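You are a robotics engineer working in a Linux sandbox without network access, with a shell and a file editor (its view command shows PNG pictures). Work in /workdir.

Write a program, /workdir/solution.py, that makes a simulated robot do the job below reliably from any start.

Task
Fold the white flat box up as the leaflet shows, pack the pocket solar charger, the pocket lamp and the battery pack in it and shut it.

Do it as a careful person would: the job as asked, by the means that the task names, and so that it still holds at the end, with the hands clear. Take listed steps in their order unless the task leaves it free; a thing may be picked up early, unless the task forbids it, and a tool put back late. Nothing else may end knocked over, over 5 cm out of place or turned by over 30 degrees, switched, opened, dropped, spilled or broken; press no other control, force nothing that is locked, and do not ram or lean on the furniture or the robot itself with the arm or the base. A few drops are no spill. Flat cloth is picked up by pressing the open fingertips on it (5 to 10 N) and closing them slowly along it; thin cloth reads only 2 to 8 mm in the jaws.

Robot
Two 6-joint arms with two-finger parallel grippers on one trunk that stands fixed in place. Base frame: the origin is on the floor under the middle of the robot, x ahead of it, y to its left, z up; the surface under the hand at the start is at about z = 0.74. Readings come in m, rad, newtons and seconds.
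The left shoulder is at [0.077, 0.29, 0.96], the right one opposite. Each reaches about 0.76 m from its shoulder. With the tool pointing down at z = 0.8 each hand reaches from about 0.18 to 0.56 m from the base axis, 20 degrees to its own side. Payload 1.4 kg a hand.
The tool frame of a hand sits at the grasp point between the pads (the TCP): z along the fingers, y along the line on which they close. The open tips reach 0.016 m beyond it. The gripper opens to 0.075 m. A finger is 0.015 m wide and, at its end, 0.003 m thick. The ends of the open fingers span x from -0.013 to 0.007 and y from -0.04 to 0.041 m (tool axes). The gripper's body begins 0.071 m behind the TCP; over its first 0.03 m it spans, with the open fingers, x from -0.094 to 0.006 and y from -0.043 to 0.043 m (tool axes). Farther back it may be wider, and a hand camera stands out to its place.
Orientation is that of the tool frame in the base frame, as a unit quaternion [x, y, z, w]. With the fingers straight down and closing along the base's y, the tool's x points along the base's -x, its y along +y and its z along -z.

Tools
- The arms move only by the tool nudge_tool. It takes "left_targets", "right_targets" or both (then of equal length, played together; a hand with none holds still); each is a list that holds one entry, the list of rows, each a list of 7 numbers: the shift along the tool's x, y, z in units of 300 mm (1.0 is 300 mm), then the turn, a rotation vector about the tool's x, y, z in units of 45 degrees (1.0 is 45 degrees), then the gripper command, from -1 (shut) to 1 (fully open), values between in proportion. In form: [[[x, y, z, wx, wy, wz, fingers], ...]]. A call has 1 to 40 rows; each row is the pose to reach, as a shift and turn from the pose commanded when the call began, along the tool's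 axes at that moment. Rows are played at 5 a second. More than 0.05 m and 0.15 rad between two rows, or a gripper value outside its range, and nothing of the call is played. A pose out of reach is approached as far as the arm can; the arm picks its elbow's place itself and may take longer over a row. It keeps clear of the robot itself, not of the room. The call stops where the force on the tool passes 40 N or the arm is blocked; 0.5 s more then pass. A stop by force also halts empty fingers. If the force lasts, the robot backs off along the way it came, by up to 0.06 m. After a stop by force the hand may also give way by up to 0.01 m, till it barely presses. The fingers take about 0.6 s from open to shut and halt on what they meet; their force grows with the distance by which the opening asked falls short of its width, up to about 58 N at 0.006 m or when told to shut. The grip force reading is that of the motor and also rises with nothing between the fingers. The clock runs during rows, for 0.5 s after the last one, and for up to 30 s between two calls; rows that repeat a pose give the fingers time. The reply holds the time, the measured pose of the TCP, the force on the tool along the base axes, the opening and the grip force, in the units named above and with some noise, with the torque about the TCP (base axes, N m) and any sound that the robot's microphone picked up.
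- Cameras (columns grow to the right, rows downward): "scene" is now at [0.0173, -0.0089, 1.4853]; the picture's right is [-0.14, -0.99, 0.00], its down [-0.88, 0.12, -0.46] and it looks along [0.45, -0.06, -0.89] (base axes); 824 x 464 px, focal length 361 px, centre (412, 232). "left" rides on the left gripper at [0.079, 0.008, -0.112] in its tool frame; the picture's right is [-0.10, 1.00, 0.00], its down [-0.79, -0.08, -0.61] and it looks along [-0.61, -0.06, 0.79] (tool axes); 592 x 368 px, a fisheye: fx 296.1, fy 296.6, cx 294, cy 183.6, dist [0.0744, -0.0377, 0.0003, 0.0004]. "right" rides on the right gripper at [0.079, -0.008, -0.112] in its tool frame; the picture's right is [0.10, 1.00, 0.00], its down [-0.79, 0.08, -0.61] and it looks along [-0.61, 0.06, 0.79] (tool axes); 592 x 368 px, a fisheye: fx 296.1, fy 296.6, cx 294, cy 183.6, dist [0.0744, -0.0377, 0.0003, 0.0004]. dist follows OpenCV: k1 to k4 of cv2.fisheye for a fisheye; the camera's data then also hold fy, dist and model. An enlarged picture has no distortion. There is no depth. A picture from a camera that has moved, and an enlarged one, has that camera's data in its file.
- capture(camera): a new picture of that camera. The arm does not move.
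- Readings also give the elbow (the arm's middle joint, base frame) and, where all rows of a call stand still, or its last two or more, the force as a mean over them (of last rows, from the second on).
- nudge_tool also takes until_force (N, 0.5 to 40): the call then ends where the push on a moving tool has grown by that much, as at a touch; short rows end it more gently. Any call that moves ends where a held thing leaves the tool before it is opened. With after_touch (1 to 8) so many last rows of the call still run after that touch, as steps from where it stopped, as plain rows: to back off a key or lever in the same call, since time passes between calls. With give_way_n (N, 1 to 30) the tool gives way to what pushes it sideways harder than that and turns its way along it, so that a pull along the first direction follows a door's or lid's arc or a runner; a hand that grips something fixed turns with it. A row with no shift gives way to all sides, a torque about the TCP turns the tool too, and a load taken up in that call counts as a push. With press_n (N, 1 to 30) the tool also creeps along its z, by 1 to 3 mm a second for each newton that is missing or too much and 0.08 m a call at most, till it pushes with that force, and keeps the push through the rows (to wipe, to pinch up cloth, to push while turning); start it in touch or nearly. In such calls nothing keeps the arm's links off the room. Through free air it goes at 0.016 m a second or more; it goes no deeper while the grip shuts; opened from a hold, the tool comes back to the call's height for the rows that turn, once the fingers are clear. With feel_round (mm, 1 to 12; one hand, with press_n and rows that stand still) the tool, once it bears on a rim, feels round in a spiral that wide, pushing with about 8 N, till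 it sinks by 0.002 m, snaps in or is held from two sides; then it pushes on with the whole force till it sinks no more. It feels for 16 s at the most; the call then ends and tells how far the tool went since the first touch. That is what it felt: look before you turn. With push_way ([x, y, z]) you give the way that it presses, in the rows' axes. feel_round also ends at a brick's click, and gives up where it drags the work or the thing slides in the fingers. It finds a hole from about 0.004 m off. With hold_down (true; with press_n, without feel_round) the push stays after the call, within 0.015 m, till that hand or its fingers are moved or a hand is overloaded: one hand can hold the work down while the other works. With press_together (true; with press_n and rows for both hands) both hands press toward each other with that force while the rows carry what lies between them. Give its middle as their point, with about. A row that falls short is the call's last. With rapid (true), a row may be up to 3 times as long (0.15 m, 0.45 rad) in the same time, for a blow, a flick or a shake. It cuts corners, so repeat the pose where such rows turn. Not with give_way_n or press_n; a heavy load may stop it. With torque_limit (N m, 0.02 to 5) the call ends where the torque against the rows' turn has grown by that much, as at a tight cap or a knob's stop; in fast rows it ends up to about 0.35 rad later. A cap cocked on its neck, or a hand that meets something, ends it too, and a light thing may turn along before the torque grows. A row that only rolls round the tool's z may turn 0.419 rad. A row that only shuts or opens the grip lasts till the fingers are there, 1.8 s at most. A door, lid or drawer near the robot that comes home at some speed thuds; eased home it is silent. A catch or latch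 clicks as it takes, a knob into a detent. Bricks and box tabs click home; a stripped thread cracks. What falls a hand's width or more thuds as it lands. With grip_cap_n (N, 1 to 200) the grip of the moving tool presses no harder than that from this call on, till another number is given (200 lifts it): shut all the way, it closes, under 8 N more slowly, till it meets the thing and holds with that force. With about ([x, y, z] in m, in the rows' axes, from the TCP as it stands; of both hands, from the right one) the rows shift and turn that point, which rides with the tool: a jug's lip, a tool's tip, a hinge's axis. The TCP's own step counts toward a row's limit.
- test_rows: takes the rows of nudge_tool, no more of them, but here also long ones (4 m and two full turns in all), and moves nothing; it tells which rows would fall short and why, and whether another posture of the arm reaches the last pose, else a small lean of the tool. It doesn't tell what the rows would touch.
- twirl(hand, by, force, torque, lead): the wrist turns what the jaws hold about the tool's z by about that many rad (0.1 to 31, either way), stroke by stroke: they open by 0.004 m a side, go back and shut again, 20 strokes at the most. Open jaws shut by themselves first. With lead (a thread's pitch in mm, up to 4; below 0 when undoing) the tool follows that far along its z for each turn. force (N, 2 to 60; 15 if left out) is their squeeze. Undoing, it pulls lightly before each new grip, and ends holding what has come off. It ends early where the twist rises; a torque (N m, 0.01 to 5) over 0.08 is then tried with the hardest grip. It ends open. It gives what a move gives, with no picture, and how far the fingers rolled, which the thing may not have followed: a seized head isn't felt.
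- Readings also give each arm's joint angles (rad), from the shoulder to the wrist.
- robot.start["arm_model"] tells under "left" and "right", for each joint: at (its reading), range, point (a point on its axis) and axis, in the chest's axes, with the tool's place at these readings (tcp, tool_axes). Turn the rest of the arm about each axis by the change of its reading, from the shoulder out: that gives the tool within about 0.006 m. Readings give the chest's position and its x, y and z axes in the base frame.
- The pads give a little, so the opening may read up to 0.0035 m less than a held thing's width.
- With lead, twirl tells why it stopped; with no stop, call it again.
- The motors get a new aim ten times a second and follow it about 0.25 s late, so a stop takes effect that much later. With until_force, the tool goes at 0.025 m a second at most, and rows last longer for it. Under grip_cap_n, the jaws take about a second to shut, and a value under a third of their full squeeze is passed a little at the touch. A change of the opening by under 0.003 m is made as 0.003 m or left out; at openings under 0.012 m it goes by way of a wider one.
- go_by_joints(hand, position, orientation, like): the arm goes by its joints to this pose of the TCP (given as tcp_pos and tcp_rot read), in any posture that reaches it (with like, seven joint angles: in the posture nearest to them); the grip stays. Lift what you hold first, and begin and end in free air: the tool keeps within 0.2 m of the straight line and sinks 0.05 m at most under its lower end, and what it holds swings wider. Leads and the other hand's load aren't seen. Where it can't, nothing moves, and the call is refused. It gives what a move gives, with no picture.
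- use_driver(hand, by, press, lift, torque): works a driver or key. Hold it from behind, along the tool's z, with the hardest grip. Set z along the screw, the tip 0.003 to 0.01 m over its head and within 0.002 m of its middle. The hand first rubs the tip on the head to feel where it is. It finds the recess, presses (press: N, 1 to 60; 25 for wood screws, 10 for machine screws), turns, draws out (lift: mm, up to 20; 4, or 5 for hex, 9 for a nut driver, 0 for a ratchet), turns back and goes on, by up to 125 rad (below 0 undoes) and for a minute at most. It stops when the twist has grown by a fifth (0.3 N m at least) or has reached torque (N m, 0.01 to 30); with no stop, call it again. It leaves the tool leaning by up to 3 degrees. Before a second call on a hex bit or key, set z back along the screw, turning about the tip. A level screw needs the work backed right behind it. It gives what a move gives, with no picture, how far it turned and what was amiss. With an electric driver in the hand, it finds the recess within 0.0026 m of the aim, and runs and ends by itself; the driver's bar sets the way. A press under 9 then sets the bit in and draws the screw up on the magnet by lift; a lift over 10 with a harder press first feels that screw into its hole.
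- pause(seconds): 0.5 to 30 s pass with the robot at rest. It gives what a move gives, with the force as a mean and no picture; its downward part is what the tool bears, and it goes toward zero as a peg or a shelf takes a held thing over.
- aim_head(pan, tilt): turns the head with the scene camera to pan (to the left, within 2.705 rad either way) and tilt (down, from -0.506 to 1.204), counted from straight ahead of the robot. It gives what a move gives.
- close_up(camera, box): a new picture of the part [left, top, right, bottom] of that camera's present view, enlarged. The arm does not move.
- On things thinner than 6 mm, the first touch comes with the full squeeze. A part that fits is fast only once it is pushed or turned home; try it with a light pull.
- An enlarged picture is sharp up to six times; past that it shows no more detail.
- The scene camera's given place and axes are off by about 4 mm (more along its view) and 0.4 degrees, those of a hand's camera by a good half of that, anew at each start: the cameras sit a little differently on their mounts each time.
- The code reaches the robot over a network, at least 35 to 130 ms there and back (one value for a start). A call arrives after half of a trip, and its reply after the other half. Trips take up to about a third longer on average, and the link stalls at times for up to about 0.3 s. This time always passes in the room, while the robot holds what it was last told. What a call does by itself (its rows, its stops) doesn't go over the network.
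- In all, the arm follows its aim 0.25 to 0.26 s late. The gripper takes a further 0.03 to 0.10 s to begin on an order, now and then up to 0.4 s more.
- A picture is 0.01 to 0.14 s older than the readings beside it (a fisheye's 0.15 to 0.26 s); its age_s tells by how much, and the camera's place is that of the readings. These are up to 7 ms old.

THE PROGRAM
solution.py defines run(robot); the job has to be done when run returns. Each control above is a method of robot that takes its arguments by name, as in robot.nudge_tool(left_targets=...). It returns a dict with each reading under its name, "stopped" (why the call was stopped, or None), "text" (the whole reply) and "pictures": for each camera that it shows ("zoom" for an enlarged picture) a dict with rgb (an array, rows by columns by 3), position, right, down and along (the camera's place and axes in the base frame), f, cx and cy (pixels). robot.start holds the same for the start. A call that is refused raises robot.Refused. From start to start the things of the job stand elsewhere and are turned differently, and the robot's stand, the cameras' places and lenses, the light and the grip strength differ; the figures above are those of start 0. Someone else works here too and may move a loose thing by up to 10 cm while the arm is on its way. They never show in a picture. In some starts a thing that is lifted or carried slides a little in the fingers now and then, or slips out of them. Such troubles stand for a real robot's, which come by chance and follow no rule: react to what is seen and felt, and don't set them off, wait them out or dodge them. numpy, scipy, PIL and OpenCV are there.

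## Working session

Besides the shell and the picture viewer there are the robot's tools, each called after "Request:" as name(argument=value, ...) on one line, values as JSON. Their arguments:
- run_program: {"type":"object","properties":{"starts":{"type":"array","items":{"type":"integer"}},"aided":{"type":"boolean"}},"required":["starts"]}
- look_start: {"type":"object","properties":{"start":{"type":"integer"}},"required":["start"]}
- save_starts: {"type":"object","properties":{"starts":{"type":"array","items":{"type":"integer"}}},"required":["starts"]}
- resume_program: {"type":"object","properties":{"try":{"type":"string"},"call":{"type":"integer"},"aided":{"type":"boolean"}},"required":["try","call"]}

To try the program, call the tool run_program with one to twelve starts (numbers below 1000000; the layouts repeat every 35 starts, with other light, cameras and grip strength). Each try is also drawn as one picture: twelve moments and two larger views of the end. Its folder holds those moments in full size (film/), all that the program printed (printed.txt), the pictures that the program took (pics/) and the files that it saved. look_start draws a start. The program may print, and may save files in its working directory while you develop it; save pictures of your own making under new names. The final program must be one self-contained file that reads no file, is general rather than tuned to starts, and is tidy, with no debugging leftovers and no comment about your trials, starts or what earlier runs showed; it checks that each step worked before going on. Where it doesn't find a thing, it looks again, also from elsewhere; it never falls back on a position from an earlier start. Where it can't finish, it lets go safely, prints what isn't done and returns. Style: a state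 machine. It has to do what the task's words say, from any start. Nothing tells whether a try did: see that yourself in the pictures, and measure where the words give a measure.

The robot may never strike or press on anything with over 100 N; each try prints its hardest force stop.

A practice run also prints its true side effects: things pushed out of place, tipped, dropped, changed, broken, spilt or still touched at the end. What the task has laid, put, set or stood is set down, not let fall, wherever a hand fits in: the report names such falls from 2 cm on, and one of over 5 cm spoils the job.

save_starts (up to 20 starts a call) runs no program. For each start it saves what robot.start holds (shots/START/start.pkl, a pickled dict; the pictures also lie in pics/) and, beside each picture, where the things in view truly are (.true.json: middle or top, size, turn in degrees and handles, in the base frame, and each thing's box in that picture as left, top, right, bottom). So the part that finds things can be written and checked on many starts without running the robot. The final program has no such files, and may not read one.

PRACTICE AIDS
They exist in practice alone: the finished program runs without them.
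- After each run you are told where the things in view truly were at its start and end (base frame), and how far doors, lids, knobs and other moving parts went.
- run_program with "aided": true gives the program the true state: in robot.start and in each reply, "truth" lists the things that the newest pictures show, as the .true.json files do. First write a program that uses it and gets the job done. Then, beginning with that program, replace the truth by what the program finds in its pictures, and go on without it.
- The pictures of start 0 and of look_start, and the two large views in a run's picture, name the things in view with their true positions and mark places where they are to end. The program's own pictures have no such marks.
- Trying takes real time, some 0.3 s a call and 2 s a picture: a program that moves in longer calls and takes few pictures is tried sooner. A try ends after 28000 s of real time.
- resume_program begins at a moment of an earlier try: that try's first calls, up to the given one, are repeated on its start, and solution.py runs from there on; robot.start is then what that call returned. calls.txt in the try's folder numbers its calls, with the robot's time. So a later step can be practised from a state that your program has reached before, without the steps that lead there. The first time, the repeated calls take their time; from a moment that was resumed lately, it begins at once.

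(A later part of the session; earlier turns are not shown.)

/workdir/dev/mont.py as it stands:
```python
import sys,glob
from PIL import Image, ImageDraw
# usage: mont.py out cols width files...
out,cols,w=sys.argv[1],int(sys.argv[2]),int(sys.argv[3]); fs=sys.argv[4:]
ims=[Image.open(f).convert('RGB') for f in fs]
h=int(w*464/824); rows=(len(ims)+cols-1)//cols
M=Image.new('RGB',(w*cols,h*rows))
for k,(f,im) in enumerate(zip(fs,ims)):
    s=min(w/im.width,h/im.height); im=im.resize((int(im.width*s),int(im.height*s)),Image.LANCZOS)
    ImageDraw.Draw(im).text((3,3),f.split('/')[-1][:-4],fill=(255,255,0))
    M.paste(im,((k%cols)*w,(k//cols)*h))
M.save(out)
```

```bash
cd /workdir; cat parts/25_play.py parts/50_job.py
```

```text
def item_grip(size, tilt, back, skew=None):
    """A grip across a thing that lies along its frame's x axis. With a skew it is a stretch for the thing's near end."""
    width, slack = size[1], abs(skew or 0) * 0.8
    R = tool(180 * back + (skew or 0), tilt)
    u, z = (9 - tilt / 4, 4 + max(drop(R, 0) - 2, 0)) if skew is None else (10, 6 + drop(R, 0))
    p, wide = rz(180 * back) @ vec(u, (skew or 0) * -0.14, z), min(width + 22 + slack, 75)
    take = [Beat([(p + up(75), R, wide), (p + up(40),)], settle=True),
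            Beat([(p,)] + still(4, width - 5), step=12, jaws=(width - 4.5, width + 2.5 + slack))]
    return Grip(take, Way(p + up(28), R, width - 5),
                [Beat([(p + up(12),), (p + up(2 if skew is None else 0),), ()], step=8),
                 Beat(still(3, min(width + 7 + slack, 75)) + [(p + up(75),)], step=25)])


# ---------------------------------------------------------------------------------------------------- the hands

class Hands(Body):
    """Plays skills, and finds ways through free air between them."""

    def __init__(self, robot):
        super().__init__(robot)
        self.room = None

    def sweep(self, hand, q, stops, gap):
        """Fingertip poses along which the joints turn evenly from stop to stop, never dipping between them."""
        arm, ways = self.arms[hand], []
        for stop in stops:
            goal, low = arm.posture(stop.p, stop.R)[0], min(arm.true_tip(q)[0][2], stop.p[2])
            for share in np.linspace(0, 1, int(abs(goal - q).max() / 0.12) + 2)[1:-1]:
                p, R = arm.true_tip(q + share * (goal - q))
                ways.append(Way(np.maximum(p, (-np.inf, -np.inf, low)), R, gap))
            ways.append(Way(stop.p, stop.R, gap))
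            q = goal
        return ways

    def route(self, hand, goal, over=110):
        """The ways from where a hand is to a pose, over the things on the table and clear of the other arm."""
        arm, other = self.arms[hand], self.arms[OTHER[hand]].figure()
        here = arm.aim
        if np.linalg.norm((goal.p - here.p)[:2]) < 40 and np.linalg.norm(turn_of(here.R.T @ goal.R)) < 0.5:
            return [goal]
        ends = [Way(np.maximum(w.p, (-np.inf, -np.inf, over)), w.R) for w in (here, goal)]
        ends = [high if arm.posture(high.p, high.R)[1] > 1 else w for high, w in zip(ends, (here, goal))]
        first, last = arm.posture(ends[0].p, here.R)[0], arm.posture(*ends[1][:2])[0]

        def midway(share, rise, pull):
            p, R = arm.true_tip(first + share * (last - first))
            return Way(np.maximum(p, (-np.inf, -np.inf, over)) + up(rise) - pull * unit((p - arm.points[0]) * (1, 1, 0)), R)

        detours = [[]] + [[midway(share, rise, pull) for share in shares]
                          for shares, rise in (((0.25, 0.75), 0), ((0.25, 0.75), 60), ((0.45, 0.95), 30), ((0.05, 0.55), 30),
                                               ((0.25, 0.75), 120))
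                          for pull in (50, 100, 0, 160, 220, -50)] + [[arm.rest()]]
        best = None
        for detour in detours:
            ways = [Way(ends[0].p, here.R)] + self.sweep(hand, first, detour + ends[1:], goal.gap)
            p, R = np.array([w.p for w in ways]), np.array([w.R for w in ways])
            _, joints, corners = arm.posture(p, R)
            balls = arm.balls(p, R, 50, corners)
            room = min(apart(balls, other).min() - 10, 10 * joints.min(),
                       self.room.clearance(balls).min() if self.room else np.inf)
            if best is None or room > best[0] + 3:
                best = room, ways
            if room > 12:
                break
        if best[0] < -15:
            raise Trouble("the %s hand finds no free way" % hand)
        return best[1] + [goal]

    def go(self, hand, goal):
        self.move({hand: self.route(hand, goal)})
        self.arms[hand].anchor()
        self.arms[hand].parked = False

    def park(self, *hands):
        for hand in hands or HANDS:
            if not self.arms[hand].parked:
                self.go(hand, self.arms[hand].rest())
                self.arms[hand].parked = True

    def let_go(self):
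        """Wherever the hands are: stop pushing, open what they hold and draw them back."""
        busy = {h: arm for h, arm in self.arms.items() if not arm.parked}
        for arm in busy.values():
            arm.restart()
        if busy:
            self.move({h: [Way()] * 2 + [Way(gap=max(arm.gap, arm.width + 24 * (arm.width > 0.8)))] * 4
                       for h, arm in busy.items()})
        for hand in 2 * sorted(busy, key=lambda h: -busy[h].aim.p[2]):
            with contextlib.suppress(Trouble):
                self.draw_back(hand)

    def draw_back(self, hand):
        p, R = self.arms[hand].aim[:2]
        if p[2] < 95:
            back = p - 35 * R[:, 2]
            self.move({hand: [Way(back), Way(np.maximum(back, (-np.inf, -np.inf, 100)))]}, 20)
        self.park(hand)

    def play(self, beats, worker, check=None):
        """Play a skill. The check is made as soon as a hand has settled over its work."""
        for beat in beats:
            ways = {h: w for h, w in zip((worker, OTHER[worker]), beat.ways) if w}
            arm = self.arms[next(iter(ways))]
            if beat.when and not beat.when(self, arm):
                continue
            for hand, (first, *_) in ways.items():
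                if self.arms[hand].parked:
                    self.go(hand, first)
            self.move(ways, beat.step)
            if beat.settle:
                self.settle(list(ways))
                if check:
                    check = check()
            if beat.wait:
                self.wait(beat.wait)
            if beat.jaws and not beat.jaws[0] <= arm.width <= beat.jaws[1]:
                raise Trouble("the %s jaws read %.1f mm" % (arm.name, arm.width))
            if beat.leave:
                self.park(arm.name)


# ---------------------------------------------------------------------------------------------------- the steps

class Fold:
    """A step of the leaflet: the angles that it should leave, the least that will do, and what else it may leave."""

    item = None

    def __init__(self, name, result, least, skills, state=lambda angles: None, mishaps=()):
        self.name, self.result, self.least, self.state, self.mishaps = name, result, least, state, mishaps
        self.variants = functools.lru_cache(None)(lambda state: tasks_of(skills(state)))
        self.tries = 0

    def done(self, eyes):
        return all(eyes.angles[panel] >= angle for panel, angle in self.least.items())

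    def tasks(self, planner):
        return self.variants(self.state(planner.eyes.angles))

    def outcomes(self, angles):
        return [{**angles, **change} for change in (self.result, {}, *self.mishaps)]


class Lock(Fold):
    """A fold that is only done once its tabs have clicked."""

    def done(self, eyes):
        return super().done(eyes) and eyes.hands.clicked


class Pack:
    """The step of laying one thing in the tray."""

    def __init__(self, item):
        self.name, self.item, self.tries = "pack the " + item, item, 0
        self.slot = Frame(4, ITEMS[item].slot, 0)
        self.lays = [Task(within(self.slot, lift.grip.take), lift.worker, lift.grip) for lift in lifts(item)]

    def done(self, eyes):
        return eyes.in_tray(eyes.items[self.item])

    def take_for(self, lay, takes):
        """The easiest grip with the same hand at the same slant."""
        alike = [(ease, take) for ease, take in takes
                 if take.worker == lay.worker and take.grip.slant() == lay.grip.slant()]
        return max(alike, key=lambda rated: rated[0])[1] if alike else None

    def tasks(self, planner):
        takes = planner.takes(self.item, lifts(self.item))
        return [lay for lay in self.lays if self.take_for(lay, takes)] or self.lays


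def side_step(side):
    wall = SIDES[side] + " side"

    def skills(flat):
        return [on_side(side, fold_side(heading, tilt, holder, flat))
                for heading, holder in ((0, 0), (0, -90), (180, 90), (180, 180)) for tilt in (12, 24, 36)]

    return Fold("fold up the " + wall, {wall: 82}, {wall: 71}, skills, lambda angles: angles[wall] < 14, [{wall: 25}])


def ears_step(side):
    ears = {-1: SIDES[side] + " front ear", 1: SIDES[side] + " back ear"}

    def skills(starts):
        return [on_side(side, fold_ears(grip_on_side(1, wall_grip(u, -97, tool(heading, 28), CARD)), dict(starts), tilt))
                for u, heading in ((25, 0), (-25, 180)) for tilt in (10, 18, 26)]

    def starts(angles):
        return tuple((end, round(angles[ear], -1)) for end, ear in ears.items() if angles[ear] < 74)

    return Fold("turn in the %s ears" % SIDES[side], dict.fromkeys(ears.values(), 88), dict.fromkeys(ears.values(), 74),
                skills, starts, [{ears[-1]: 88}])


def front_step():
    def skills(state):
        return [on_side(side, roll_front(*state, wall_grip(20, -97, tool(0, 28), CARD), tilt, tool(*press)))
                for side in SIDES for tilt in (-5, 8, 20) for press in ((-90, 5), (90, 5), (-90, 14))]

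    def state(angles):
        wall, bend = angles["front wall"], angles["wall top"] + angles["inner wall"]
        return (0, 0) if wall + bend < 18 else (4 * round(wall / 4), 6 * round(bend / 6))

    def front(*angles):
        return dict(zip(("front wall", "wall top", "inner wall"), angles))

    locked = {**front(89, 88, 91), **{name + part: 89 for name in SIDES.values() for part in (" side", " front ear")}}
    return Lock("roll the front wall over and lock it", locked, front(80, 45, 45), skills, state,
                [front(*angles) for angles in ((51, 51, 62), (45, 0, 0), (52, 50, 12), (89, 6, 136), (20, 5, 35))])


def wing_step(side):
    def skills(_):
        return [on_side(side, fold_edge(wall_grip(-53, -60, tool(*holder), DOUBLE_WALL), Frame(165, -92, 0), 102, *worker))
                for holder in itertools.product((90, -90), (5, 28)) for worker in itertools.product((0, 180), (5, 20, 35))]

    wing = SIDES[side] + " wing"
    return Fold("bend up the " + wing, {wing: 55}, {wing: 40}, skills)


def flap_step():
    def skills(_):
        return [fold_edge(wall_grip(-53, v, tool(*holder), DOUBLE_WALL), Frame(204.6, 0, 90), 140, *worker)
                for v in (-60, 60) for holder in itertools.product((90, -90), (5, 28))
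                for worker in itertools.product((0, 180), (5, 20, 35))]

    return Fold("bend up the flap", {"flap": 78}, {"flap": 62}, skills)


def lid_step():
    def skills(state):
        return [on_side(side, shut_lid(*state, *slants))
                for side in SIDES for slants in itertools.product((20, 28, 35), (-8, 0), (42, 48))]

    def state(angles):
        if angles["back wall"] < 14:
            return "open", 2 * round(angles["flap"] / 2) if angles["flap"] > 60 else 78
        return "half raised" if angles["back wall"] < 55 else "raised" if angles["lid"] < 52 else "wings in", 78

    def lid(back, top, wings, flap):
        return {"back wall": back, "lid": top, "left wing": wings, "right wing": wings, "flap": flap}

    return Fold("shut the lid", lid(90, 90, 87, 90), {"back wall": 80, "lid": 81}, skills, state,
                [lid(83, 66, 87, 70), lid(73, 31, 50, 76), lid(60, 10, 55, 76), lid(25, 0, 55, 78)])


def make_stages():
    """The leaflet's order. The steps within a stage may come in any order."""
    return [[side_step(side) for side in SIDES], [ears_step(side) for side in SIDES], [front_step()],
            [wing_step(side) for side in SIDES] + [flap_step()], [Pack(item) for item in ITEMS], [lid_step()]]


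# ---------------------------------------------------------------------------------------------------- the job

class Job:
    """The state machine. Each state does one thing and returns the next state."""

    MOST_TRIES, MOST_TROUBLES, MOST_MOVES = 5, 20, 55
    CARRY = 84

    def __init__(self, robot):
        self.hands = Hands(robot)
        self.eyes, self.planner, self.stages = Eyes(self.hands), None, make_stages()
        self.calibrations = {h: Calibration(arm, robot.start["pictures"][h]) for h, arm in self.hands.arms.items()}
        self.first_look = robot.start["pictures"]["scene"], self.hands.figures()
        self.uncalibrated = list(HANDS)
        self.step = self.task = self.path = self.item = self.target = None
        self.expected, self.troubles, self.moves = None, 0, 0

    def run(self):
        state = self.survey
        while state:
            try:
                state = state()
            except Trouble as trouble:
                print("While in '%s': %s." % (state.__name__, trouble))
                self.troubles += 1
                if self.task:
                    self.task.failures += 1
                state = None if state == self.give_up else self.recover
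        undone = [step.name for stage in self.stages for step in stage if not (self.planner and step.done(self.eyes))]
        print("Not done: %s." % "; ".join(undone) if undone else "The box is folded, packed and shut.")

    def survey(self):
        hands, eyes = self.hands, self.eyes
        hands.park("left")
        hands.go("right", hands.arms["right"].aside())
        eyes.find_blank()
        eyes.find_items(list(ITEMS))
        sights = [eyes.sight(eyes.capture(eyes.GAZES[0])), eyes.sight(*self.first_look)]
        hands.park()
        hands.room = eyes.room = Room([eyes.sight(eyes.capture(eyes.GAZES[0])), *sights], eyes.loose())
        self.planner = Planner(hands.arms, eyes)
        return self.calibrate

    def calibrate(self):
        """One hand looks at the flat blank from many sides, to learn where its readings are wrong."""
        hands, hand, box = self.hands, self.uncalibrated[0], self.eyes.box
        calibration = self.calibrations[hand]
        calibration.forget()
        for way in calibration.poses(box, hands.room, hands.arms[OTHER[hand]].figure()):
            hands.go(hand, way)
            hands.move({hand: [Way(), Way()]})
            calibration.add(hands.call("capture", camera=hand)["pictures"][hand], box)
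        following = self.inspect()
        if abs(self.eyes.box.outer(RIM) - box.outer(RIM)).max() > 8:
            raise Trouble("the box has moved")
        if len(calibration.sightings) < 5:
            raise Trouble("the %s hand saw too little of the box" % hand)
        self.uncalibrated.pop(0)
        return following if self.uncalibrated else self.choose

    def inspect(self):
        """Draw the hands back, and see how the box is folded and where everything lies."""
        eyes, self.task = self.eyes, None
        self.hands.park()
        guesses, free = self.expected or ([eyes.angles], [])
        sight = eyes.find_box(guesses, free)
        self.expected = None
        if eyes.angles["back wall"] < 14:
            missing = eyes.spot(sight, ITEMS, 0.8)
            if missing:
                eyes.find_items(missing)
                self.hands.park()
        return self.calibrate if self.uncalibrated else self.choose

    def choose(self):
        """Take the next step where the box lies. Else haul the box first, and before either move things out of the way."""
        eyes, planner = self.eyes, self.planner
        while len(self.stages) > 2 and all(step.done(eyes) for step in self.stages[0]):
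            self.stages.pop(0)
        stages = [steps for steps in ([step for step in stage if not step.done(eyes)] for stage in self.stages) if steps]
        self.moves += 1
        if not stages:
            return None
        if self.moves > self.MOST_MOVES or any(step.tries >= self.MOST_TRIES for step in stages[0]):
            return self.give_up
        doable = [step for step in stages[0] if not step.item or planner.takes(step.item, lifts(step.item))]
        for name in planner.far_things() + ([] if doable else [step.item for step in stages[0]]):
            if self.plan_shift(name, [], []):
                return self.shift
        options = [(step, task) for step in doable for task in [planner.pick(step.tasks(planner), eyes.box)] if task]
        if options:
            self.step, task = min(options, key=lambda option: len(planner.touched(option[1], eyes.box)))
            legs, tasks = [], [task] + [task for _, task in options]
        else:
            stages[0] = doable or stages[0]
            legs, tasks = planner.hauls([[step.tasks(planner) for step in stage] for stage in stages])
        for name in planner.in_the_way(legs, tasks):
            if name not in planner.stuck:
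                return self.shift if self.plan_shift(name, legs, tasks) else self.choose
        if legs:
            self.task, self.path = legs[0]
            return self.haul
        self.task = tasks[0]
        self.step.tries += 1
        return self.pack if self.step.item else self.fold

    def plan_shift(self, name, legs, tasks):
        planner = self.planner
        found = name not in planner.stuck and planner.shift(name, planner.sweep(legs, tasks, self.eyes.box))
        if found:
            self.item, (self.task, self.target) = name, found
        return found

    def fold(self):
        self.hands.clicked = False
        self.expected = self.step.outcomes(self.eyes.angles), list(self.step.least)
        self.hands.play(within(self.eyes.box, self.task.beats), self.task.worker, self.eyes.confirm_box)
        return self.inspect

    def haul(self):
        hands, eyes, hand, grip = self.hands, self.eyes, self.task.worker, self.task.grip
        hands.play(within(eyes.box, grip.take), hand, eyes.confirm_box)
        hands.move({hand: [Frame(*pose).ways([grip.carry])[0] for pose in fine_path(self.path)]})
        eyes.box_lies_at(Frame(*self.path[-1]))
        hands.play(within(eyes.box, grip.let), hand)
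        self.planner.stuck.clear()
        return self.inspect

    def shift(self):
        self.carry(self.item, self.task, self.task.grip, self.target, lambda: None)
        self.planner.stuck.clear()
        return self.inspect

    def pack(self):
        step, box = self.step, self.eyes.box
        take = step.take_for(self.task, self.planner.takes(step.item, lifts(step.item)))
        slot = Frame(*box.outer(step.slot.origin)[:2], box.pose[2])
        self.carry(step.item, take, self.task.grip, slot, self.eyes.confirm_box)
        return self.inspect

    def carry(self, name, take, grip, target, check):
        """Take a thing and, if the check passes, set it down at the target, with the grip as it is to be there."""
        hands, hand, (hover, seize) = self.hands, take.worker, take.grip.take
        hands.play(within(self.eyes.items[name], [hover]), hand)
        origin = self.eyes.confirm_item(name, self.calibrations[hand])
        hands.play(within(origin, [Beat(hover.ways[0][-1:]), seize]), hand)
        start, end = (way._replace(p=way.p * (1, 1, 0) + up(self.CARRY))
                      for way in origin.ways([take.grip.carry]) + target.ways([grip.carry]))
        try:
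            hands.move({hand: [start]})
            hands.move({hand: hands.route(hand, end, self.CARRY)})
            hands.settle([hand])
            if hands.arms[hand].width < seize.jaws[0]:
                raise Trouble("the %s has slipped from the fingers" % name)
            check()
        except Trouble:
            if hands.arms[hand].width >= seize.jaws[0]:
                hands.move({hand: hands.route(hand, start, self.CARRY)})
                hands.play(within(origin, take.grip.let), hand)
            raise
        self.eyes.items[name] = target
        hands.play(within(target, grip.let), hand)

    def recover(self):
        if self.troubles > self.MOST_TROUBLES:
            return self.give_up
        self.hands.let_go()
        return self.inspect if self.planner else self.survey

    def give_up(self):
        self.hands.let_go()
        self.hands.park()


def run(robot):
    Job(robot).run()
```

```bash
cd /workdir; ls runs/152_start172/ runs/152_start172/film | head -60; ls runs/152_start172/pics | tr '\n' ' ' | cut -c1-2500; cat dev/dj.py
```

```text
runs/152_start172/:
calls.txt
ck
film
film.png
log.pkl
pics
printed.txt
solution.py
trace.txt

runs/152_start172/film:
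00_0s.png
01_31s.png
02_72s.png
03_135s.png
04_204s.png
05_324s.png
06_446s.png
07_480s.png
08_492s.png
09_508s.png
10_519s.png
11_535s.png
000_left.json 000_left.png 000_right.json 000_right.png 000_scene.json 000_scene.png 005_scene.json 005_scene.png 006_zoom.json 006_zoom.png 007_scene.json 007_scene.png 008_zoom.json 008_zoom.png 009_scene.json 009_scene.png 011_scene.json 011_scene.png 015_left.json 015_left.png 019_left.json 019_left.png 022_left.json 022_left.png 026_left.json 026_left.png 029_left.json 029_left.png 033_left.json 033_left.png 037_left.json 037_left.png 040_left.json 040_left.png 044_left.json 044_left.png 048_zoom.json 048_zoom.png 049_zoom.json 049_zoom.png 053_right.json 053_right.png 056_right.json 056_right.png 060_right.json 060_right.png 064_right.json 064_right.png 068_right.json 068_right.png 071_right.json 071_right.png 075_right.json 075_right.png 079_right.json 079_right.png 082_right.json 082_right.png 085_zoom.json 085_zoom.png 086_zoom.json 086_zoom.png 092_right.json 092_right.png 106_zoom.json 106_zoom.png 107_zoom.json 107_zoom.png 113_left.json 113_left.png 125_zoom.json 125_zoom.png 126_zoom.json 126_zoom.png 132_zoom.json 132_zoom.png 141_zoom.json 141_zoom.png 142_zoom.json 142_zoom.png 147_zoom.json 147_zoom.png 174_zoom.json 174_zoom.png 175_zoom.json 175_zoom.png 180_right.json 180_right.png 192_zoom.json 192_zoom.png 193_zoom.json 193_zoom.png 198_zoom.json 198_zoom.png 223_zoom.json 223_zoom.png 224_zoom.json 224_zoom.png 229_zoom.json 229_zoom.png 238_zoom.json 238_zoom.png 239_zoom.json 239_zoom.png 244_zoom.json 244_zoom.png 268_zoom.json 268_zoom.png 269_scene.json 269_scene.png 270_zoom.json 270_zoom.png 271_zoom.json 271_zoom.png 276_zoom.json 276_zoom.png 288_zoom.json 288_zoom.png 289_scene.json 289_scene.png 290_zoom.json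 290_zoom.png 291_scene.json 291_scene.png 292_zoom.json 292_zoom.png 294_scene.json 294_scene.png 295_zoom.json 295_zoom.png 297_scene.json 297_scene.png 298_zoom.json 298_zoom.png 300_scene.json 300_scene.png 301_zoom.json 301_zoom.png 302_zoom.json 302_zoom.png 303_scene.json 303_scene.png 304_zoom.json 304_zoom.png 306_scene.json 306_scene.png 307_zoom.json 307_zoom.png 309_scene.json 309_scene.png 310_zoom.json 310_zoom.png 312_scene.json 312_scene.png 313_zoom.json 313_zoom.png 315_scene.json 315_scene.png 316_zoom.json 316_zoom.png 317_zoom.json 317_zoom.png 318_scene.json 318_scene.png 319_zoom.json 319_zoom.png 321_scene.json 321_scene.png 322_zoom.json 322_zoom.png 324_scene.json 324_scene.png 325_zoom.json 325_zoom.png 327_scene.json 327_scene.png 328_zoom.json 328_zoom.png 330_scene.json 330_scene.png 331_
"""the job with logging and checkpoints; truth is only printed"""
from hz import *
import full,time,traceback
from p1 import tf,TN
from p3 import LONG
BACK={v:k for k,v in LONG.items()}
class Rec:
    def __init__(s,robot,start=None): s.r=robot; s.start=start or robot.start; s.Refused=robot.Refused; s.n=0; s.truth={}; s.clock=0; s.log=[]; s.f=open('trace.txt','w'); s.note(robot.start)
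    def note(s,r):
        for t in r.get('truth') or []: s.truth[t['name'].replace('white flat box ','')]=t
        s.clock=r.get('clock',s.clock)
    def say(s,*a): print(*a,file=s.f,flush=True)
    def __getattr__(s,name):
        def f(**kw):
            r=getattr(s.r,name)(**kw); s.n+=1; s.note(r)
            if s.n<30: s.log.append((name,kw,r))
            if r.get('stopped'): s.say('   STOP',s.n,r['stopped'][:90])
            for l in r['text'].split('\n'):
                if any(k in l.lower() for k in('heard','out of reach')): s.say('   TEXT',s.n,l[:160])
            return r
        return f
def instrument(j,r):
    H,E=j.hands,j.eyes; f=lambda v:'(%.0f %.0f %.0f)'%tuple(v); r.last={}; r.bias=r.__dict__.get('bias')
    def tang(): return {SHORT[k]:t['now'] for k,t in r.truth.items() if k in SHORT}
    def off():
        if 'white flat box' not in r.truth or E.box is None or r.bias is None: return ''
        t=r.truth['white flat box']; p=tf(t)+r.bias; d=E.box.inner(p*(1,1,0)); dy=wrap(p[2]-E.box.pose[2])
        return '' if abs(d).max()<2.5 and abs(dy)<1 and not t['tilt'] else 'box(%.0f %.0f %.0f|%s)'%(d[0],d[1],dy,t['tilt'])
    def play(beats,w,check=None):
        for i,b in enumerate(beats):
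            n=r.n
            try: Hands.play(H,[b],w,check if b.settle else None)
            finally:
                if b.settle: check=None
                a=tang(); ch=' '.join('%s %.0f'%(k,v) for k,v in a.items() if abs(v-r.last.get(k,0))>2); r.last.update({k:v for k,v in a.items() if abs(v-r.last.get(k,0))>2})
                if r.n>n: r.say('  %d #%d'%(i,r.n),' '.join('%s%s F%s w%.1f'%(h[0],f(E.box.inner(a.tip()[0])),f(a.push@E.box.axes),a.width) for h,a in H.arms.items() if not a.parked),ch,off())
            if r.__dict__.get('fails') and r.fails[0]==i: r.fails.pop(0); raise Trouble('injected')
    H.play=play
    agree=Sight.agreement
    def agreement(s,pose,angles):
        v=agree(s,pose,angles); r.say('  agree #%d %.2f'%(r.n,v)); return v
    Sight.agreement=agreement
    ci=E.confirm_item
    def confirm_item(n,c):
        fr=ci(n,c); r.say('  confirm',n,fr.pose-E.items[n].pose); return fr
    E.confirm_item=confirm_item
    def wrap_state(name):
        g=getattr(j,name)
        def state():
            tag=''
            if name=='haul': tag='H%s(%.0f,%.0f,%.0f)'%(j.task.worker[0],*j.path[-1])
            if name=='shift': tag='S%s%d:%s(%.0f,%.0f)'%(j.task.worker[0],j.task.grip.slant(),j.item[0],*j.target.pose[:2])
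            if name in('fold','pack'): tag='%s/%s%.0f'%(''.join(w[0] for w in j.step.name.split()[-2:] if w!='the'),j.task.worker[0],j.planner.ease(j.task,E.box.pose)[0])
            if tag:
                r.tags=r.__dict__.get('tags',[])+[name+(j.item if name=='shift' else '' if name=='haul' else j.step.name)]
                if len(r.tags)>4 and len(set(r.tags[-5:]))==1: print('LOOP'); return None
                r.say('==',tag,'#%d t%.0f'%(r.n,r.clock),E.box.pose,j.step.tasks(j.planner).index(j.task) if name=='fold' else ''); print(tag,end=' ')
            if name=='choose': ck(j,r)
            if name=='recover': r.say('== recover #%d'%r.n)
            free=j.expected[1] if j.expected else []
            try: nxt=g()
            except Trouble as e: r.say('TROUBLE #%d'%r.n,e); print('#%d'%r.n,end=' '); raise
            if name=='survey':
                if r.truth: r.bias=E.box.pose-tf(r.truth['white flat box'])
                pickle.dump((r.start,r.log),open('log.pkl','wb'))
            if name=='calibrate': r.say('cal',[(len(c.sightings),np.degrees(c.arm.errors[:6]),c.arm.errors[6:9],'%.2f'%np.sqrt(np.mean(c.misses(c.arm.errors/c.DOUBT)[18:]**2))) for c in j.calibrations.values() if c.sightings])
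            if name=='inspect':
                a=tang(); txt=' '.join('%s%.0f'%(BACK[k],E.angles[k])+('/%.0f'%a[BACK[k]] if BACK[k] in a and abs(a[BACK[k]]-E.angles[k])>4 else '') for k in free)
                r.say('  seen #%d'%r.n,E.box.pose,txt,off(),*['%s%s'%(n[0],f(E.box.inner(fr.origin)+up(wrap(2*(fr.pose[2]-E.box.pose[2]))/2))) for n,fr in E.items.items() if E.in_tray(fr)])
                if txt: print('[%s]'%txt,end=' ')
            return nxt
        state.__name__=name; setattr(j,name,state)
    for n in 'survey calibrate inspect choose fold haul shift pack recover'.split(): wrap_state(n)
def ck(j,r):
    os.makedirs('ck',exist_ok=True); E={k:v for k,v in j.eyes.__dict__.items() if k not in('hands','room','confirm_item')}
    if not os.path.exists('ck/room.pkl'): pickle.dump((r.start,j.eyes.room),open('ck/room.pkl','wb'))
    pickle.dump((j.hands.arms,j.calibrations,E,len(j.stages),r.truth,r.bias),open('ck/%d.pkl'%r.n,'wb'))
def restore(robot,run,n):
    d='/workdir/runs/%s/ck/'%run; start,room=pickle.load(open(d+'room.pkl','rb')); arms,cal,E,ns,truth,bias=pickle.load(open(d+'%d.pkl'%n,'rb'))
    r=Rec(robot,start); r.n=n; r.truth={**truth,**r.truth}; r.bias=bias; j=Job(r); j.hands.arms=arms; j.calibrations=cal; j.eyes.__dict__.update(E); j.hands.room=j.eyes.room=room
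    j.planner=Planner(arms,j.eyes); j.stages=j.stages[-ns:]; j.uncalibrated=[]; return j,r
def go(j,r):
    instrument(j,r)
    try: j.run()
    except Exception: traceback.print_exc(limit=-4); raise
    finally: print('t%.0f'%r.clock)
def run(robot):
    r=Rec(robot); go(Job(r),r)
class Halt(BaseException): pass
def resume(run,n,moves=99,prepare=None):
    def f(robot):
        j,r=restore(robot,run,n); choose=j.choose; count=[0]
        def limited():
            count[0]+=1
            return choose() if count[0]<=moves else None
        j.choose=limited; j.survey=lambda:j.choose
        if prepare: prepare(j,r)
        b=r.bias; instrument(j,r); j.survey=lambda:j.choose; j.run(); print('t%.0f'%r.clock); robot.aim_head(pan=2.5,tilt=0)
    return f
def fail(*beats):
    def prepare(j,r): r.fails=list(beats)
    return prepare
def jolt(du=0,dv=0,dyaw=0,**arms):
    """perturb the believed box pose, and the arms' believed tips (box axes)"""
    def prepare(j,r):
        b=j.eyes.box
        for h,d in arms.items(): a=j.hands.arms[h]; a.errors[6:9]-=b.axes@vec(*d); a.restart()
        j.eyes.box=Frame(*b.outer((du,dv,0))[:2],b.pose[2]+dyaw)
    return prepare
class Lab:
    """free experiments from a checkpoint"""
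    def __init__(s,robot,run,n): s.j,s.r=restore(robot,run,n); s.H,s.E=s.j.hands,s.j.eyes
    def rep(s,tag='',*keys):
        f=lambda v:'(%.1f %.1f %.1f)'%tuple(v); E=s.E; t=s.r.truth['white flat box']; p=tf(t)+s.r.bias; d=E.box.inner(p*(1,1,0))
        a={SHORT[k]:t['now'] for k,t in s.r.truth.items() if k in SHORT}
        print(tag,' '.join('%s%s F(%.0f %.0f %.0f) w%.1f'%(h[0],f(E.box.inner(a.tip()[0])),*(a.push@E.box.axes),a.width) for h,a in s.H.arms.items() if not a.parked),'b(%.0f %.0f %.0f)'%(d[0],d[1],wrap(p[2]-E.box.pose[2])),' '.join('%s%.0f'%(k,a[k]) for k in keys if k in a))
    def do(s,beats,hand,side=-1,v=True,keys=()):
        for i,b in enumerate(within(s.E.box,on_side(side,beats))):
            try: s.H.play([b],hand)
            finally:
                if v: s.rep(' %d'%i,*keys)
    def snap(s,h): return s.H.call('capture',camera=h)
def lab(f,run,n):
    def g(robot):
        b=Lab(robot,run,n)
        try: f(b)
        except Trouble as e: print('TROUBLE',b.r.n,e)
        print('t%.0f'%b.r.clock)
    return g
```

```bash
cd /workdir; python3 dev/mont.py /tmp/m.png 3 600 runs/152_start172/pics/{175,193,224,239,268,288}_zoom.png; grep -n "" runs/152_start172/calls.txt | sed -n '222,232p' | cut -c1-260
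```

```text
222:222 397.8 s nudge_tool
223:223 400.0 s nudge_tool
224:224 400.8 s nudge_tool
225:225 401.5 s nudge_tool
226:226 405.4 s nudge_tool
227:227 407.2 s nudge_tool
228:228 408.8 s nudge_tool
229:229 414.1 s nudge_tool
230:230 415.9 s nudge_tool
231:231 419.1 s nudge_tool
232:232 419.2 s close_up
```

View /tmp/m.png

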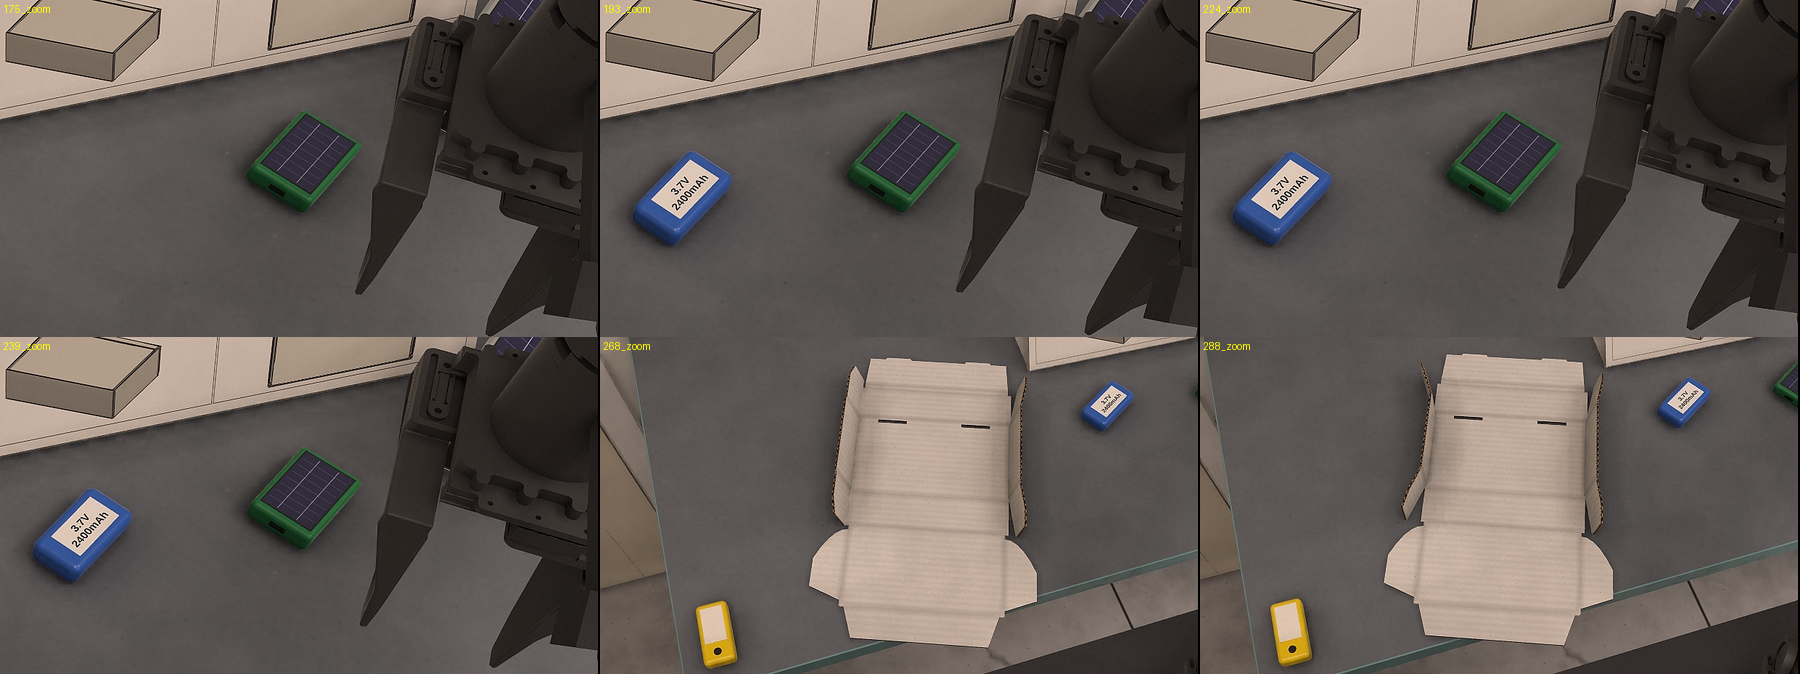

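```bash
cd /workdir; cat parts/10_base.py
```

```text
"""Fold a flat mailer box, pack three things in it and shut it.

Lengths are in millimetres, angles in degrees and forces in newtons unless a name says otherwise. Places are in
the robot's base frame, with z counted from the table top. The box has its own frame: u runs from the middle of
its floor toward the lid, and v to the left of that.
"""
import contextlib
import copy
import functools
import itertools
import re
from collections import namedtuple

import cv2
import numpy as np
from scipy import ndimage, optimize, sparse
from scipy.sparse.csgraph import dijkstra
from scipy.spatial import KDTree
from scipy.spatial.transform import Rotation

TABLE = np.array([0, 0, 740.0])
HANDS = ("left", "right")
OTHER = {"left": "right", "right": "left"}


class Trouble(Exception):
    """A step did not go as planned."""


# ---------------------------------------------------------------------------------------------------- geometry

def vec(*a):
    return np.array(a, float)


def unit(v):
    return np.asarray(v, float) / np.linalg.norm(v)


def turn(rotvec):
    return cv2.Rodrigues(np.asarray(rotvec, float))[0]


def turn_of(matrix):
    return Rotation.from_matrix(matrix).as_rotvec()


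def rx(degrees):
    return turn([np.radians(degrees), 0, 0])


def ry(degrees):
    return turn([0, np.radians(degrees), 0])


def rz(degrees):
    return turn([0, 0, np.radians(degrees)])


def cosd(degrees):
    return np.cos(np.radians(degrees))


def sind(degrees):
    return np.sin(np.radians(degrees))


def wrap(degrees):
    return (degrees + 180) % 360 - 180


def up(height):
    return vec(0, 0, height)


MIRROR = np.diag([1.0, -1.0, 1.0])
TIP = up(16)


def tool(heading, tilt=0, lean=0):
    """A hand that points down with its camera toward heading, tipped that way by tilt and toward -y by lean."""
    return rx(lean) @ rz(heading) @ ry(tilt) @ rx(180)


Way = namedtuple("Way", "p R gap force", defaults=(None, None, None, (0, 0, 0)))
Way.__doc__ = "Fingertip place, hand orientation, opening and push. None keeps the former value."


def follow(last, way):
    return Way(*(old if new is None else np.asarray(new, float) for old, new in zip(last, way)))


class Frame:
    """A place on the table with a heading. With side = 1 its y axis is mirrored."""

    def __init__(self, x, y, yaw, side=-1):
        self.pose = vec(x, y, yaw)
        self.origin = vec(x, y, 0)
        self.flip = MIRROR if side > 0 else np.eye(3)
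        self.axes = rz(yaw) @ self.flip

    def outer(self, p):
        return self.origin + np.asarray(p, float) @ self.axes.T

    def inner(self, p):
        return (p - self.origin) @ self.axes

    def ways(self, ways):
        return [Way(None if w.p is None else self.outer(w.p), None if w.R is None else self.axes @ w.R @ self.flip,
                    w.gap, self.axes @ vec(*w.force)) for w in ways]


def spins(poses):
    """The rotation matrices of many poses (x, y, yaw)."""
    return Rotation.from_rotvec(np.radians(poses[:, 2:]) * up(1)).as_matrix()


def placed(poses, points):
    """The points of a frame, for many poses of that frame."""
    return np.asarray(points, float) @ spins(poses).transpose(0, 2, 1) + (poses * (1, 1, 0))[:, None]


# ---------------------------------------------------------------------------------------------------- the arms

class Arm:
    """One arm: its kinematics, the errors of its readings, what it was last told and what it last read."""

    JOINTS = [0, 1, 3, 4, 5, 6]
    STIFFNESS = vec(80, 80, 80, 10, 10, 10) * 1000
    FRICTION = vec(3.5, 5, 3, 3.5, 4, 3.5) / 1000

    def __init__(self, name, start):
        model = start["arm_model"][name]
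        chest = np.array(start["chest position"]) * 1000 - TABLE
        self.name, self.side = name, 1 if name == "left" else -1
        self.home = np.array(model["at"])[self.JOINTS]
        self.points = np.array(model["point"])[self.JOINTS] * 1000 + chest
        self.axes = np.array([unit(a) for a in np.array(model["axis"])[self.JOINTS]])
        self.limits = np.array(model["range"])[self.JOINTS]
        self.tcp = np.array(model["tcp"]) * 1000 + chest
        u, _, v = np.linalg.svd(np.array(model["tool_axes"]).T)
        self.tool = u @ v
        self.errors = np.zeros(18)
        self.read(start)
        self.gap, self.parked = self.width, False
        self.told = (self.read_p, self.read_R)
        self.restart()

    def read(self, reply):
        self.read_p = np.array(reply[self.name + "_tcp_pos"]) * 1000 - TABLE
        self.read_R = Rotation.from_quat(reply[self.name + "_tcp_rot"]).as_matrix()
        self.read_q = np.array(reply[self.name + "_joint angles"])[self.JOINTS]
        self.push = -np.array(reply[self.name + "_ft_force"])
        self.width = reply[self.name + "_grip_width"] * 1000

    def restart(self):
        """Aim at where the hand is, without any push."""
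        self.q = self.joints()
        self.heading = np.zeros(6)
        self.aim = Way(*self.true_tip(self.q), self.gap, np.zeros(3))

    def anchor(self):
        """Commands are relative and drift: in free air, take up what the readings differ from the plan."""
        p, R = self.chain(self.q)[:2]
        self.told = (self.told[0] + 0.8 * (self.read_p - p), turn(0.8 * turn_of(self.read_R @ R.T)) @ self.told[1])

    def chain(self, q):
        R, t, points, axes = np.eye(3), np.zeros(3), [], []
        for point, axis, angle in zip(self.points, self.axes, q - self.home):
            points.append(R @ point + t)
            axes.append(R @ axis)
            step = turn(axis * angle)
            t, R = t + R @ (point - step @ point), R @ step
        return R @ self.tcp + t, R @ self.tool, np.array(points), np.array(axes)

    def inverse(self, p, R, q, offset=0):
        for _ in range(40):
            at, facing, points, axes = self.chain(q + offset)
            miss = np.r_[p - at, 200 * turn_of(R @ facing.T)]
            if np.linalg.norm(miss) < 0.02:
                break
            J = np.r_[np.cross(axes, at - points).T, 200 * axes.T]
            step = np.linalg.solve(J.T @ J + 10 * np.eye(6), J.T @ miss)
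            q = np.clip(q + step * min(1, 0.4 / abs(step).max()), *self.limits.T)
        return q, np.linalg.norm(miss)

    def joints(self):
        return self.inverse(self.read_p, self.read_R, self.read_q)[0]

    def true_tip(self, q, errors=None):
        """Errors: six joint offsets, shift and turn of the arm's foot, shift and turn of its camera."""
        e = self.errors if errors is None else errors
        p, R = self.chain(q + e[:6])[:2]
        mount, foot = turn(e[9:12]), self.points[0]
        return foot + e[6:9] + mount @ (p + R @ TIP - foot), mount @ R

    def tip(self):
        return self.true_tip(self.joints())

    def solve(self, p, R, q):
        e = self.errors
        mount, foot = turn(e[9:12]), self.points[0]
        return self.inverse(foot + mount.T @ (p - R @ TIP - e[6:9] - foot), mount.T @ R, q, e[:6])

    def plan(self, ways, step):
        """Commands that lead the fingertip through the ways, allowing for the joints' softness and friction."""
        commands, last, q, heading = [], self.aim, self.q, self.heading
        for way in ways:
            way = follow(last, way)
            spin = turn_of(last.R.T @ way.R)
            n = int(np.ceil(max(np.linalg.norm(way.p - last.p) / step, np.linalg.norm(spin) / 0.135,
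                                np.linalg.norm(way.force - last.force) / 5, 1) - 1e-9))
            for share in np.arange(1, n + 1) / n:
                p, force = last.p + share * (way.p - last.p), last.force + share * (way.force - last.force)
                before = q
                q, miss = self.solve(p, last.R @ turn(spin * share), q)
                if miss > (6 if share == 1 else 30):
                    raise Trouble("the %s hand cannot reach %s" % (self.name, p.round()))
                heading = np.clip(heading + (q - before) / self.FRICTION, -1, 1)
                at, R, points, axes = self.chain(q)
                lead = np.cross(axes, at + R @ TIP - points) @ force / self.STIFFNESS + heading * self.FRICTION
                commands.append((*self.chain(np.clip(q + lead, *self.limits.T))[:2], float(way.gap)))
            last = way
        return commands, (last, q, heading)

    def rows(self, commands):
        p, R = self.told
        return [[*map(float, R.T @ (q - p) / 300), *map(float, turn_of(R.T @ S) / (np.pi / 4)),
                 float(np.clip(gap / 37.5 - 1, -1, 1))] for q, S, gap in commands]

    def posture(self, p, R):
        """For many fingertip poses: the joints, the degrees left to their nearest limit, and the arm's corners."""
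        upper, fore, foot = 264, 252.3, self.points[0] + self.errors[6:9]
        wrist = p - R @ vec(44, 0, 182.3)
        swing = np.arctan2(wrist[..., 1] - foot[1], wrist[..., 0] - foot[0])
        out = np.stack([np.cos(swing), np.sin(swing), 0 * swing], -1)
        across = np.cross(up(1), out)
        pitch = np.arctan2((R[..., 2] * out).sum(-1), R[..., 2, 2]) % (2 * np.pi)

        def toward(angle):
            return out * np.sin(angle)[..., None] + up(1) * np.cos(angle)[..., None]

        pivot = np.cross(across, toward(pitch))
        knuckle, shoulder = wrist - 74 * toward(pitch), foot + 20 * out + up(40.9)
        span = knuckle - shoulder
        bend = np.arccos(np.clip(((span ** 2).sum(-1) - upper ** 2 - fore ** 2) / (2 * upper * fore), -1, 1))
        lift = (np.arctan2((span * out).sum(-1), span[..., 2])
                - np.arctan2(fore * np.sin(bend), upper + fore * np.cos(bend)))
        yaw = np.arccos(np.clip(-self.side * (R[..., 2] * across).sum(-1), -1, 1))
        roll = self.side * np.arctan2((R[..., 1] * pivot).sum(-1), (R[..., 0] * pivot).sum(-1))
        q = np.stack([-self.side * swing, lift, bend + 0.2405, pitch - lift - bend - 0.2405, yaw, roll], -1)
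        q = q - self.errors[:6]
        room = np.minimum(np.minimum(q - self.limits[:, 0], self.limits[:, 1] - q).min(-1),
                          np.minimum((bend - 0.35) / 2, lift + 0.45))
        elbow, crook = shoulder + upper * toward(lift), knuckle - 245 * toward(lift + bend + 0.2405)
        return q, np.degrees(room), (shoulder, elbow, crook, knuckle, wrist, pivot)

    RADII = vec(9, 9, 15, 15, 3, 3, 3, 3, 38, 38, 33, 17, 10, 34, 43, 44, 38, 48, 72, 70, 50, 50, 55)
    FINGERS, HAND, BELOW_ELBOW = 4, 13, 17

    @staticmethod
    def hand(p, R, gap):
        """The middles of the balls that stand for the hand."""
        balls = vec((-3, gap / 2, -6), (-3, -gap / 2, -6), (-10, gap / 2, -32), (-10, -gap / 2, -32),
                    *itertools.product((3, -91), (-40, 40), (-90,)),
                    (-25, 0, -85), (-70, 0, -85), (-44, 0, -130), (85, 0, -136), (30, 0, -136))
        return p[..., None, :] + balls @ np.swapaxes(R, -1, -2)

    def balls(self, p, R, gap, corners):
        """The middles of the balls that stand for the hand and the arm."""
        shoulder, elbow, crook, knuckle, wrist, pivot = corners
        arm = [wrist + 10 * pivot, wrist - 54 * pivot] + [knuckle + k * (crook - knuckle) for k in (0, .25, .5, .78)]
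        arm += [elbow + k * (shoulder - elbow) for k in (0, .3, .6, .9)]
        return np.concatenate([self.hand(p, R, gap), np.stack(arm, -2)], -2)

    def figure(self):
        """The balls as the arm stands now."""
        p, R = self.tip()
        return self.balls(p, R, self.width, self.posture(p, R)[2])

    def rest(self):
        """A pose beside the table's middle, out of the head camera's view of it."""
        return Way(self.points[0] * (1, 1, 0) + vec(190, 165 * self.side, 190), tool(180 + 40 * self.side), 60)

    def aside(self):
        """A pose that leaves the table's end in view too."""
        return Way(self.points[0] * (1, 1, 0) + vec(50, 270 * self.side, 270), tool(180 + 80 * self.side, 25), 60)


def apart(a, b):
    """The room between two arms, given by their balls."""
    distance = np.linalg.norm(a[..., :, None, :] - b[..., None, :, :], axis=-1)
    return (distance - Arm.RADII - Arm.RADII[:, None]).min((-1, -2))


def between(a, b, share):
    return a[0] + share * (b[0] - a[0]), a[1] @ turn(share * turn_of(a[1].T @ b[1])), b[2]


def strides(a, b, longest):
    angle = np.linalg.norm(turn_of(a[1].T @ b[1]))
    return int(np.ceil(max(np.linalg.norm(b[0] - a[0]) / longest, angle * 330 / longest, 1)))


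class Body:
    """Both arms behind one interface."""

    def __init__(self, robot):
        self.robot = robot
        self.arms = {h: Arm(h, robot.start) for h in HANDS}
        self.clicked = False

    def call(self, name, **arguments):
        try:
            reply = getattr(self.robot, name)(**arguments)
        except self.robot.Refused as refusal:
            raise Trouble("%s was refused: %s" % (name, refusal))
        if "left_tcp_pos" in reply:
            for arm in self.arms.values():
                arm.read(reply)
        self.clicked |= bool(re.search(r"heard.*click", reply["text"]))
        return reply

    def figures(self):
        return [arm.figure() for arm in self.arms.values()]

    def wait(self, seconds):
        self.call("pause", seconds=seconds)

    def settle(self, hands):
        for _ in range(2):
            for h in hands:
                self.arms[h].anchor()
            self.move({h: [Way()] for h in hands})

    def move(self, ways, step=45):
        """Lead the fingertips through their ways together. A hand without ways keeps its pose and its push."""
        plans = {h: self.arms[h].plan(w, step) for h, w in ways.items() if w}
        count = max(len(commands) for commands, _ in plans.values())
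        standing = {h: (*arm.told, arm.gap) for h, arm in self.arms.items()}
        todo = {h: plans[h][0] + plans[h][0][-1:] * (count - len(plans[h][0])) for h in plans}
        stops = 0
        while count:
            rows, origin = {h: [] for h in todo}, []
            last = {h: self.arms[h].told for h in todo}
            for i in range(count):
                n = min(max(strides(last[h], todo[h][i], 9 if stops and not i else 49) for h in todo), 40)
                far = max(np.linalg.norm(turn_of(self.arms[h].told[1].T @ todo[h][i][1])) for h in todo)
                if origin and (len(origin) + n > 40 or far > 2.9):
                    break
                for h in todo:
                    rows[h] += [between(last[h], todo[h][i], k / n) for k in range(1, n + 1)]
                    last[h] = todo[h][i]
                origin += [i] * n
            reply = self.call("nudge_tool", **{h + "_targets": [self.arms[h].rows(rows[h])] for h in rows})
            done = origin[-1] + 1
            for h in rows:
                self.arms[h].told, self.arms[h].gap = last[h][:2], last[h][2]
            short = max(map(float, re.findall(r"short by (\d+\.\d+) m", reply["text"])), default=0)
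            if reply["stopped"] or short > 0.012:
                why = reply["stopped"] or "a pose was out of reach"
                stops += 0.15 if "left the tool" in why else 1 if "force on the tool" in why else 2
                for h, arm in self.arms.items():
                    arm.told = (arm.read_p, arm.read_R)
                    todo.setdefault(h, [standing[h]] * count)
                if stops >= 2:
                    for arm in self.arms.values():
                        arm.restart()
                    raise Trouble(why)
                row = re.search(r"row (\d+)", why)
                done = origin[min(int(row.group(1)), len(origin)) - 1] if row else done - 1
            todo, count = {h: commands[done:] for h, commands in todo.items()}, count - done
        for h, (_, state) in plans.items():
            self.arms[h].aim, self.arms[h].q, self.arms[h].heading = state
```

```bash
cd /workdir; grep -h "STOP" runs/1[3-5]*/trace.txt | cut -c1-130 | sed 's/STOP [0-9]* stopped in row [0-9]*//' | sort | uniq -c; grep -l "40 N" runs/1[2-5]*/trace.txt
```

```text
      1     (left hand): the arm was blocked (hand on something outside); the comman
      2     (left hand): the force on the tool passed its limit at 40 N (the readings
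      7     (left hand): the held thing left the tool; the commanded pose is now the
     12     (left hand): the held thing left the tool; the commanded pose is now the 
      1     (right hand): the force on the tool passed its limit at 40 N (the reading
      1     (right hand): the held thing left the tool; the commanded pose is now th
      3     (right hand): the held thing left the tool; the commanded pose is now the
runs/121_start106/trace.txt
runs/127_start144/trace.txt
runs/146_start158/trace.txt
runs/152_start172/trace.txt
```

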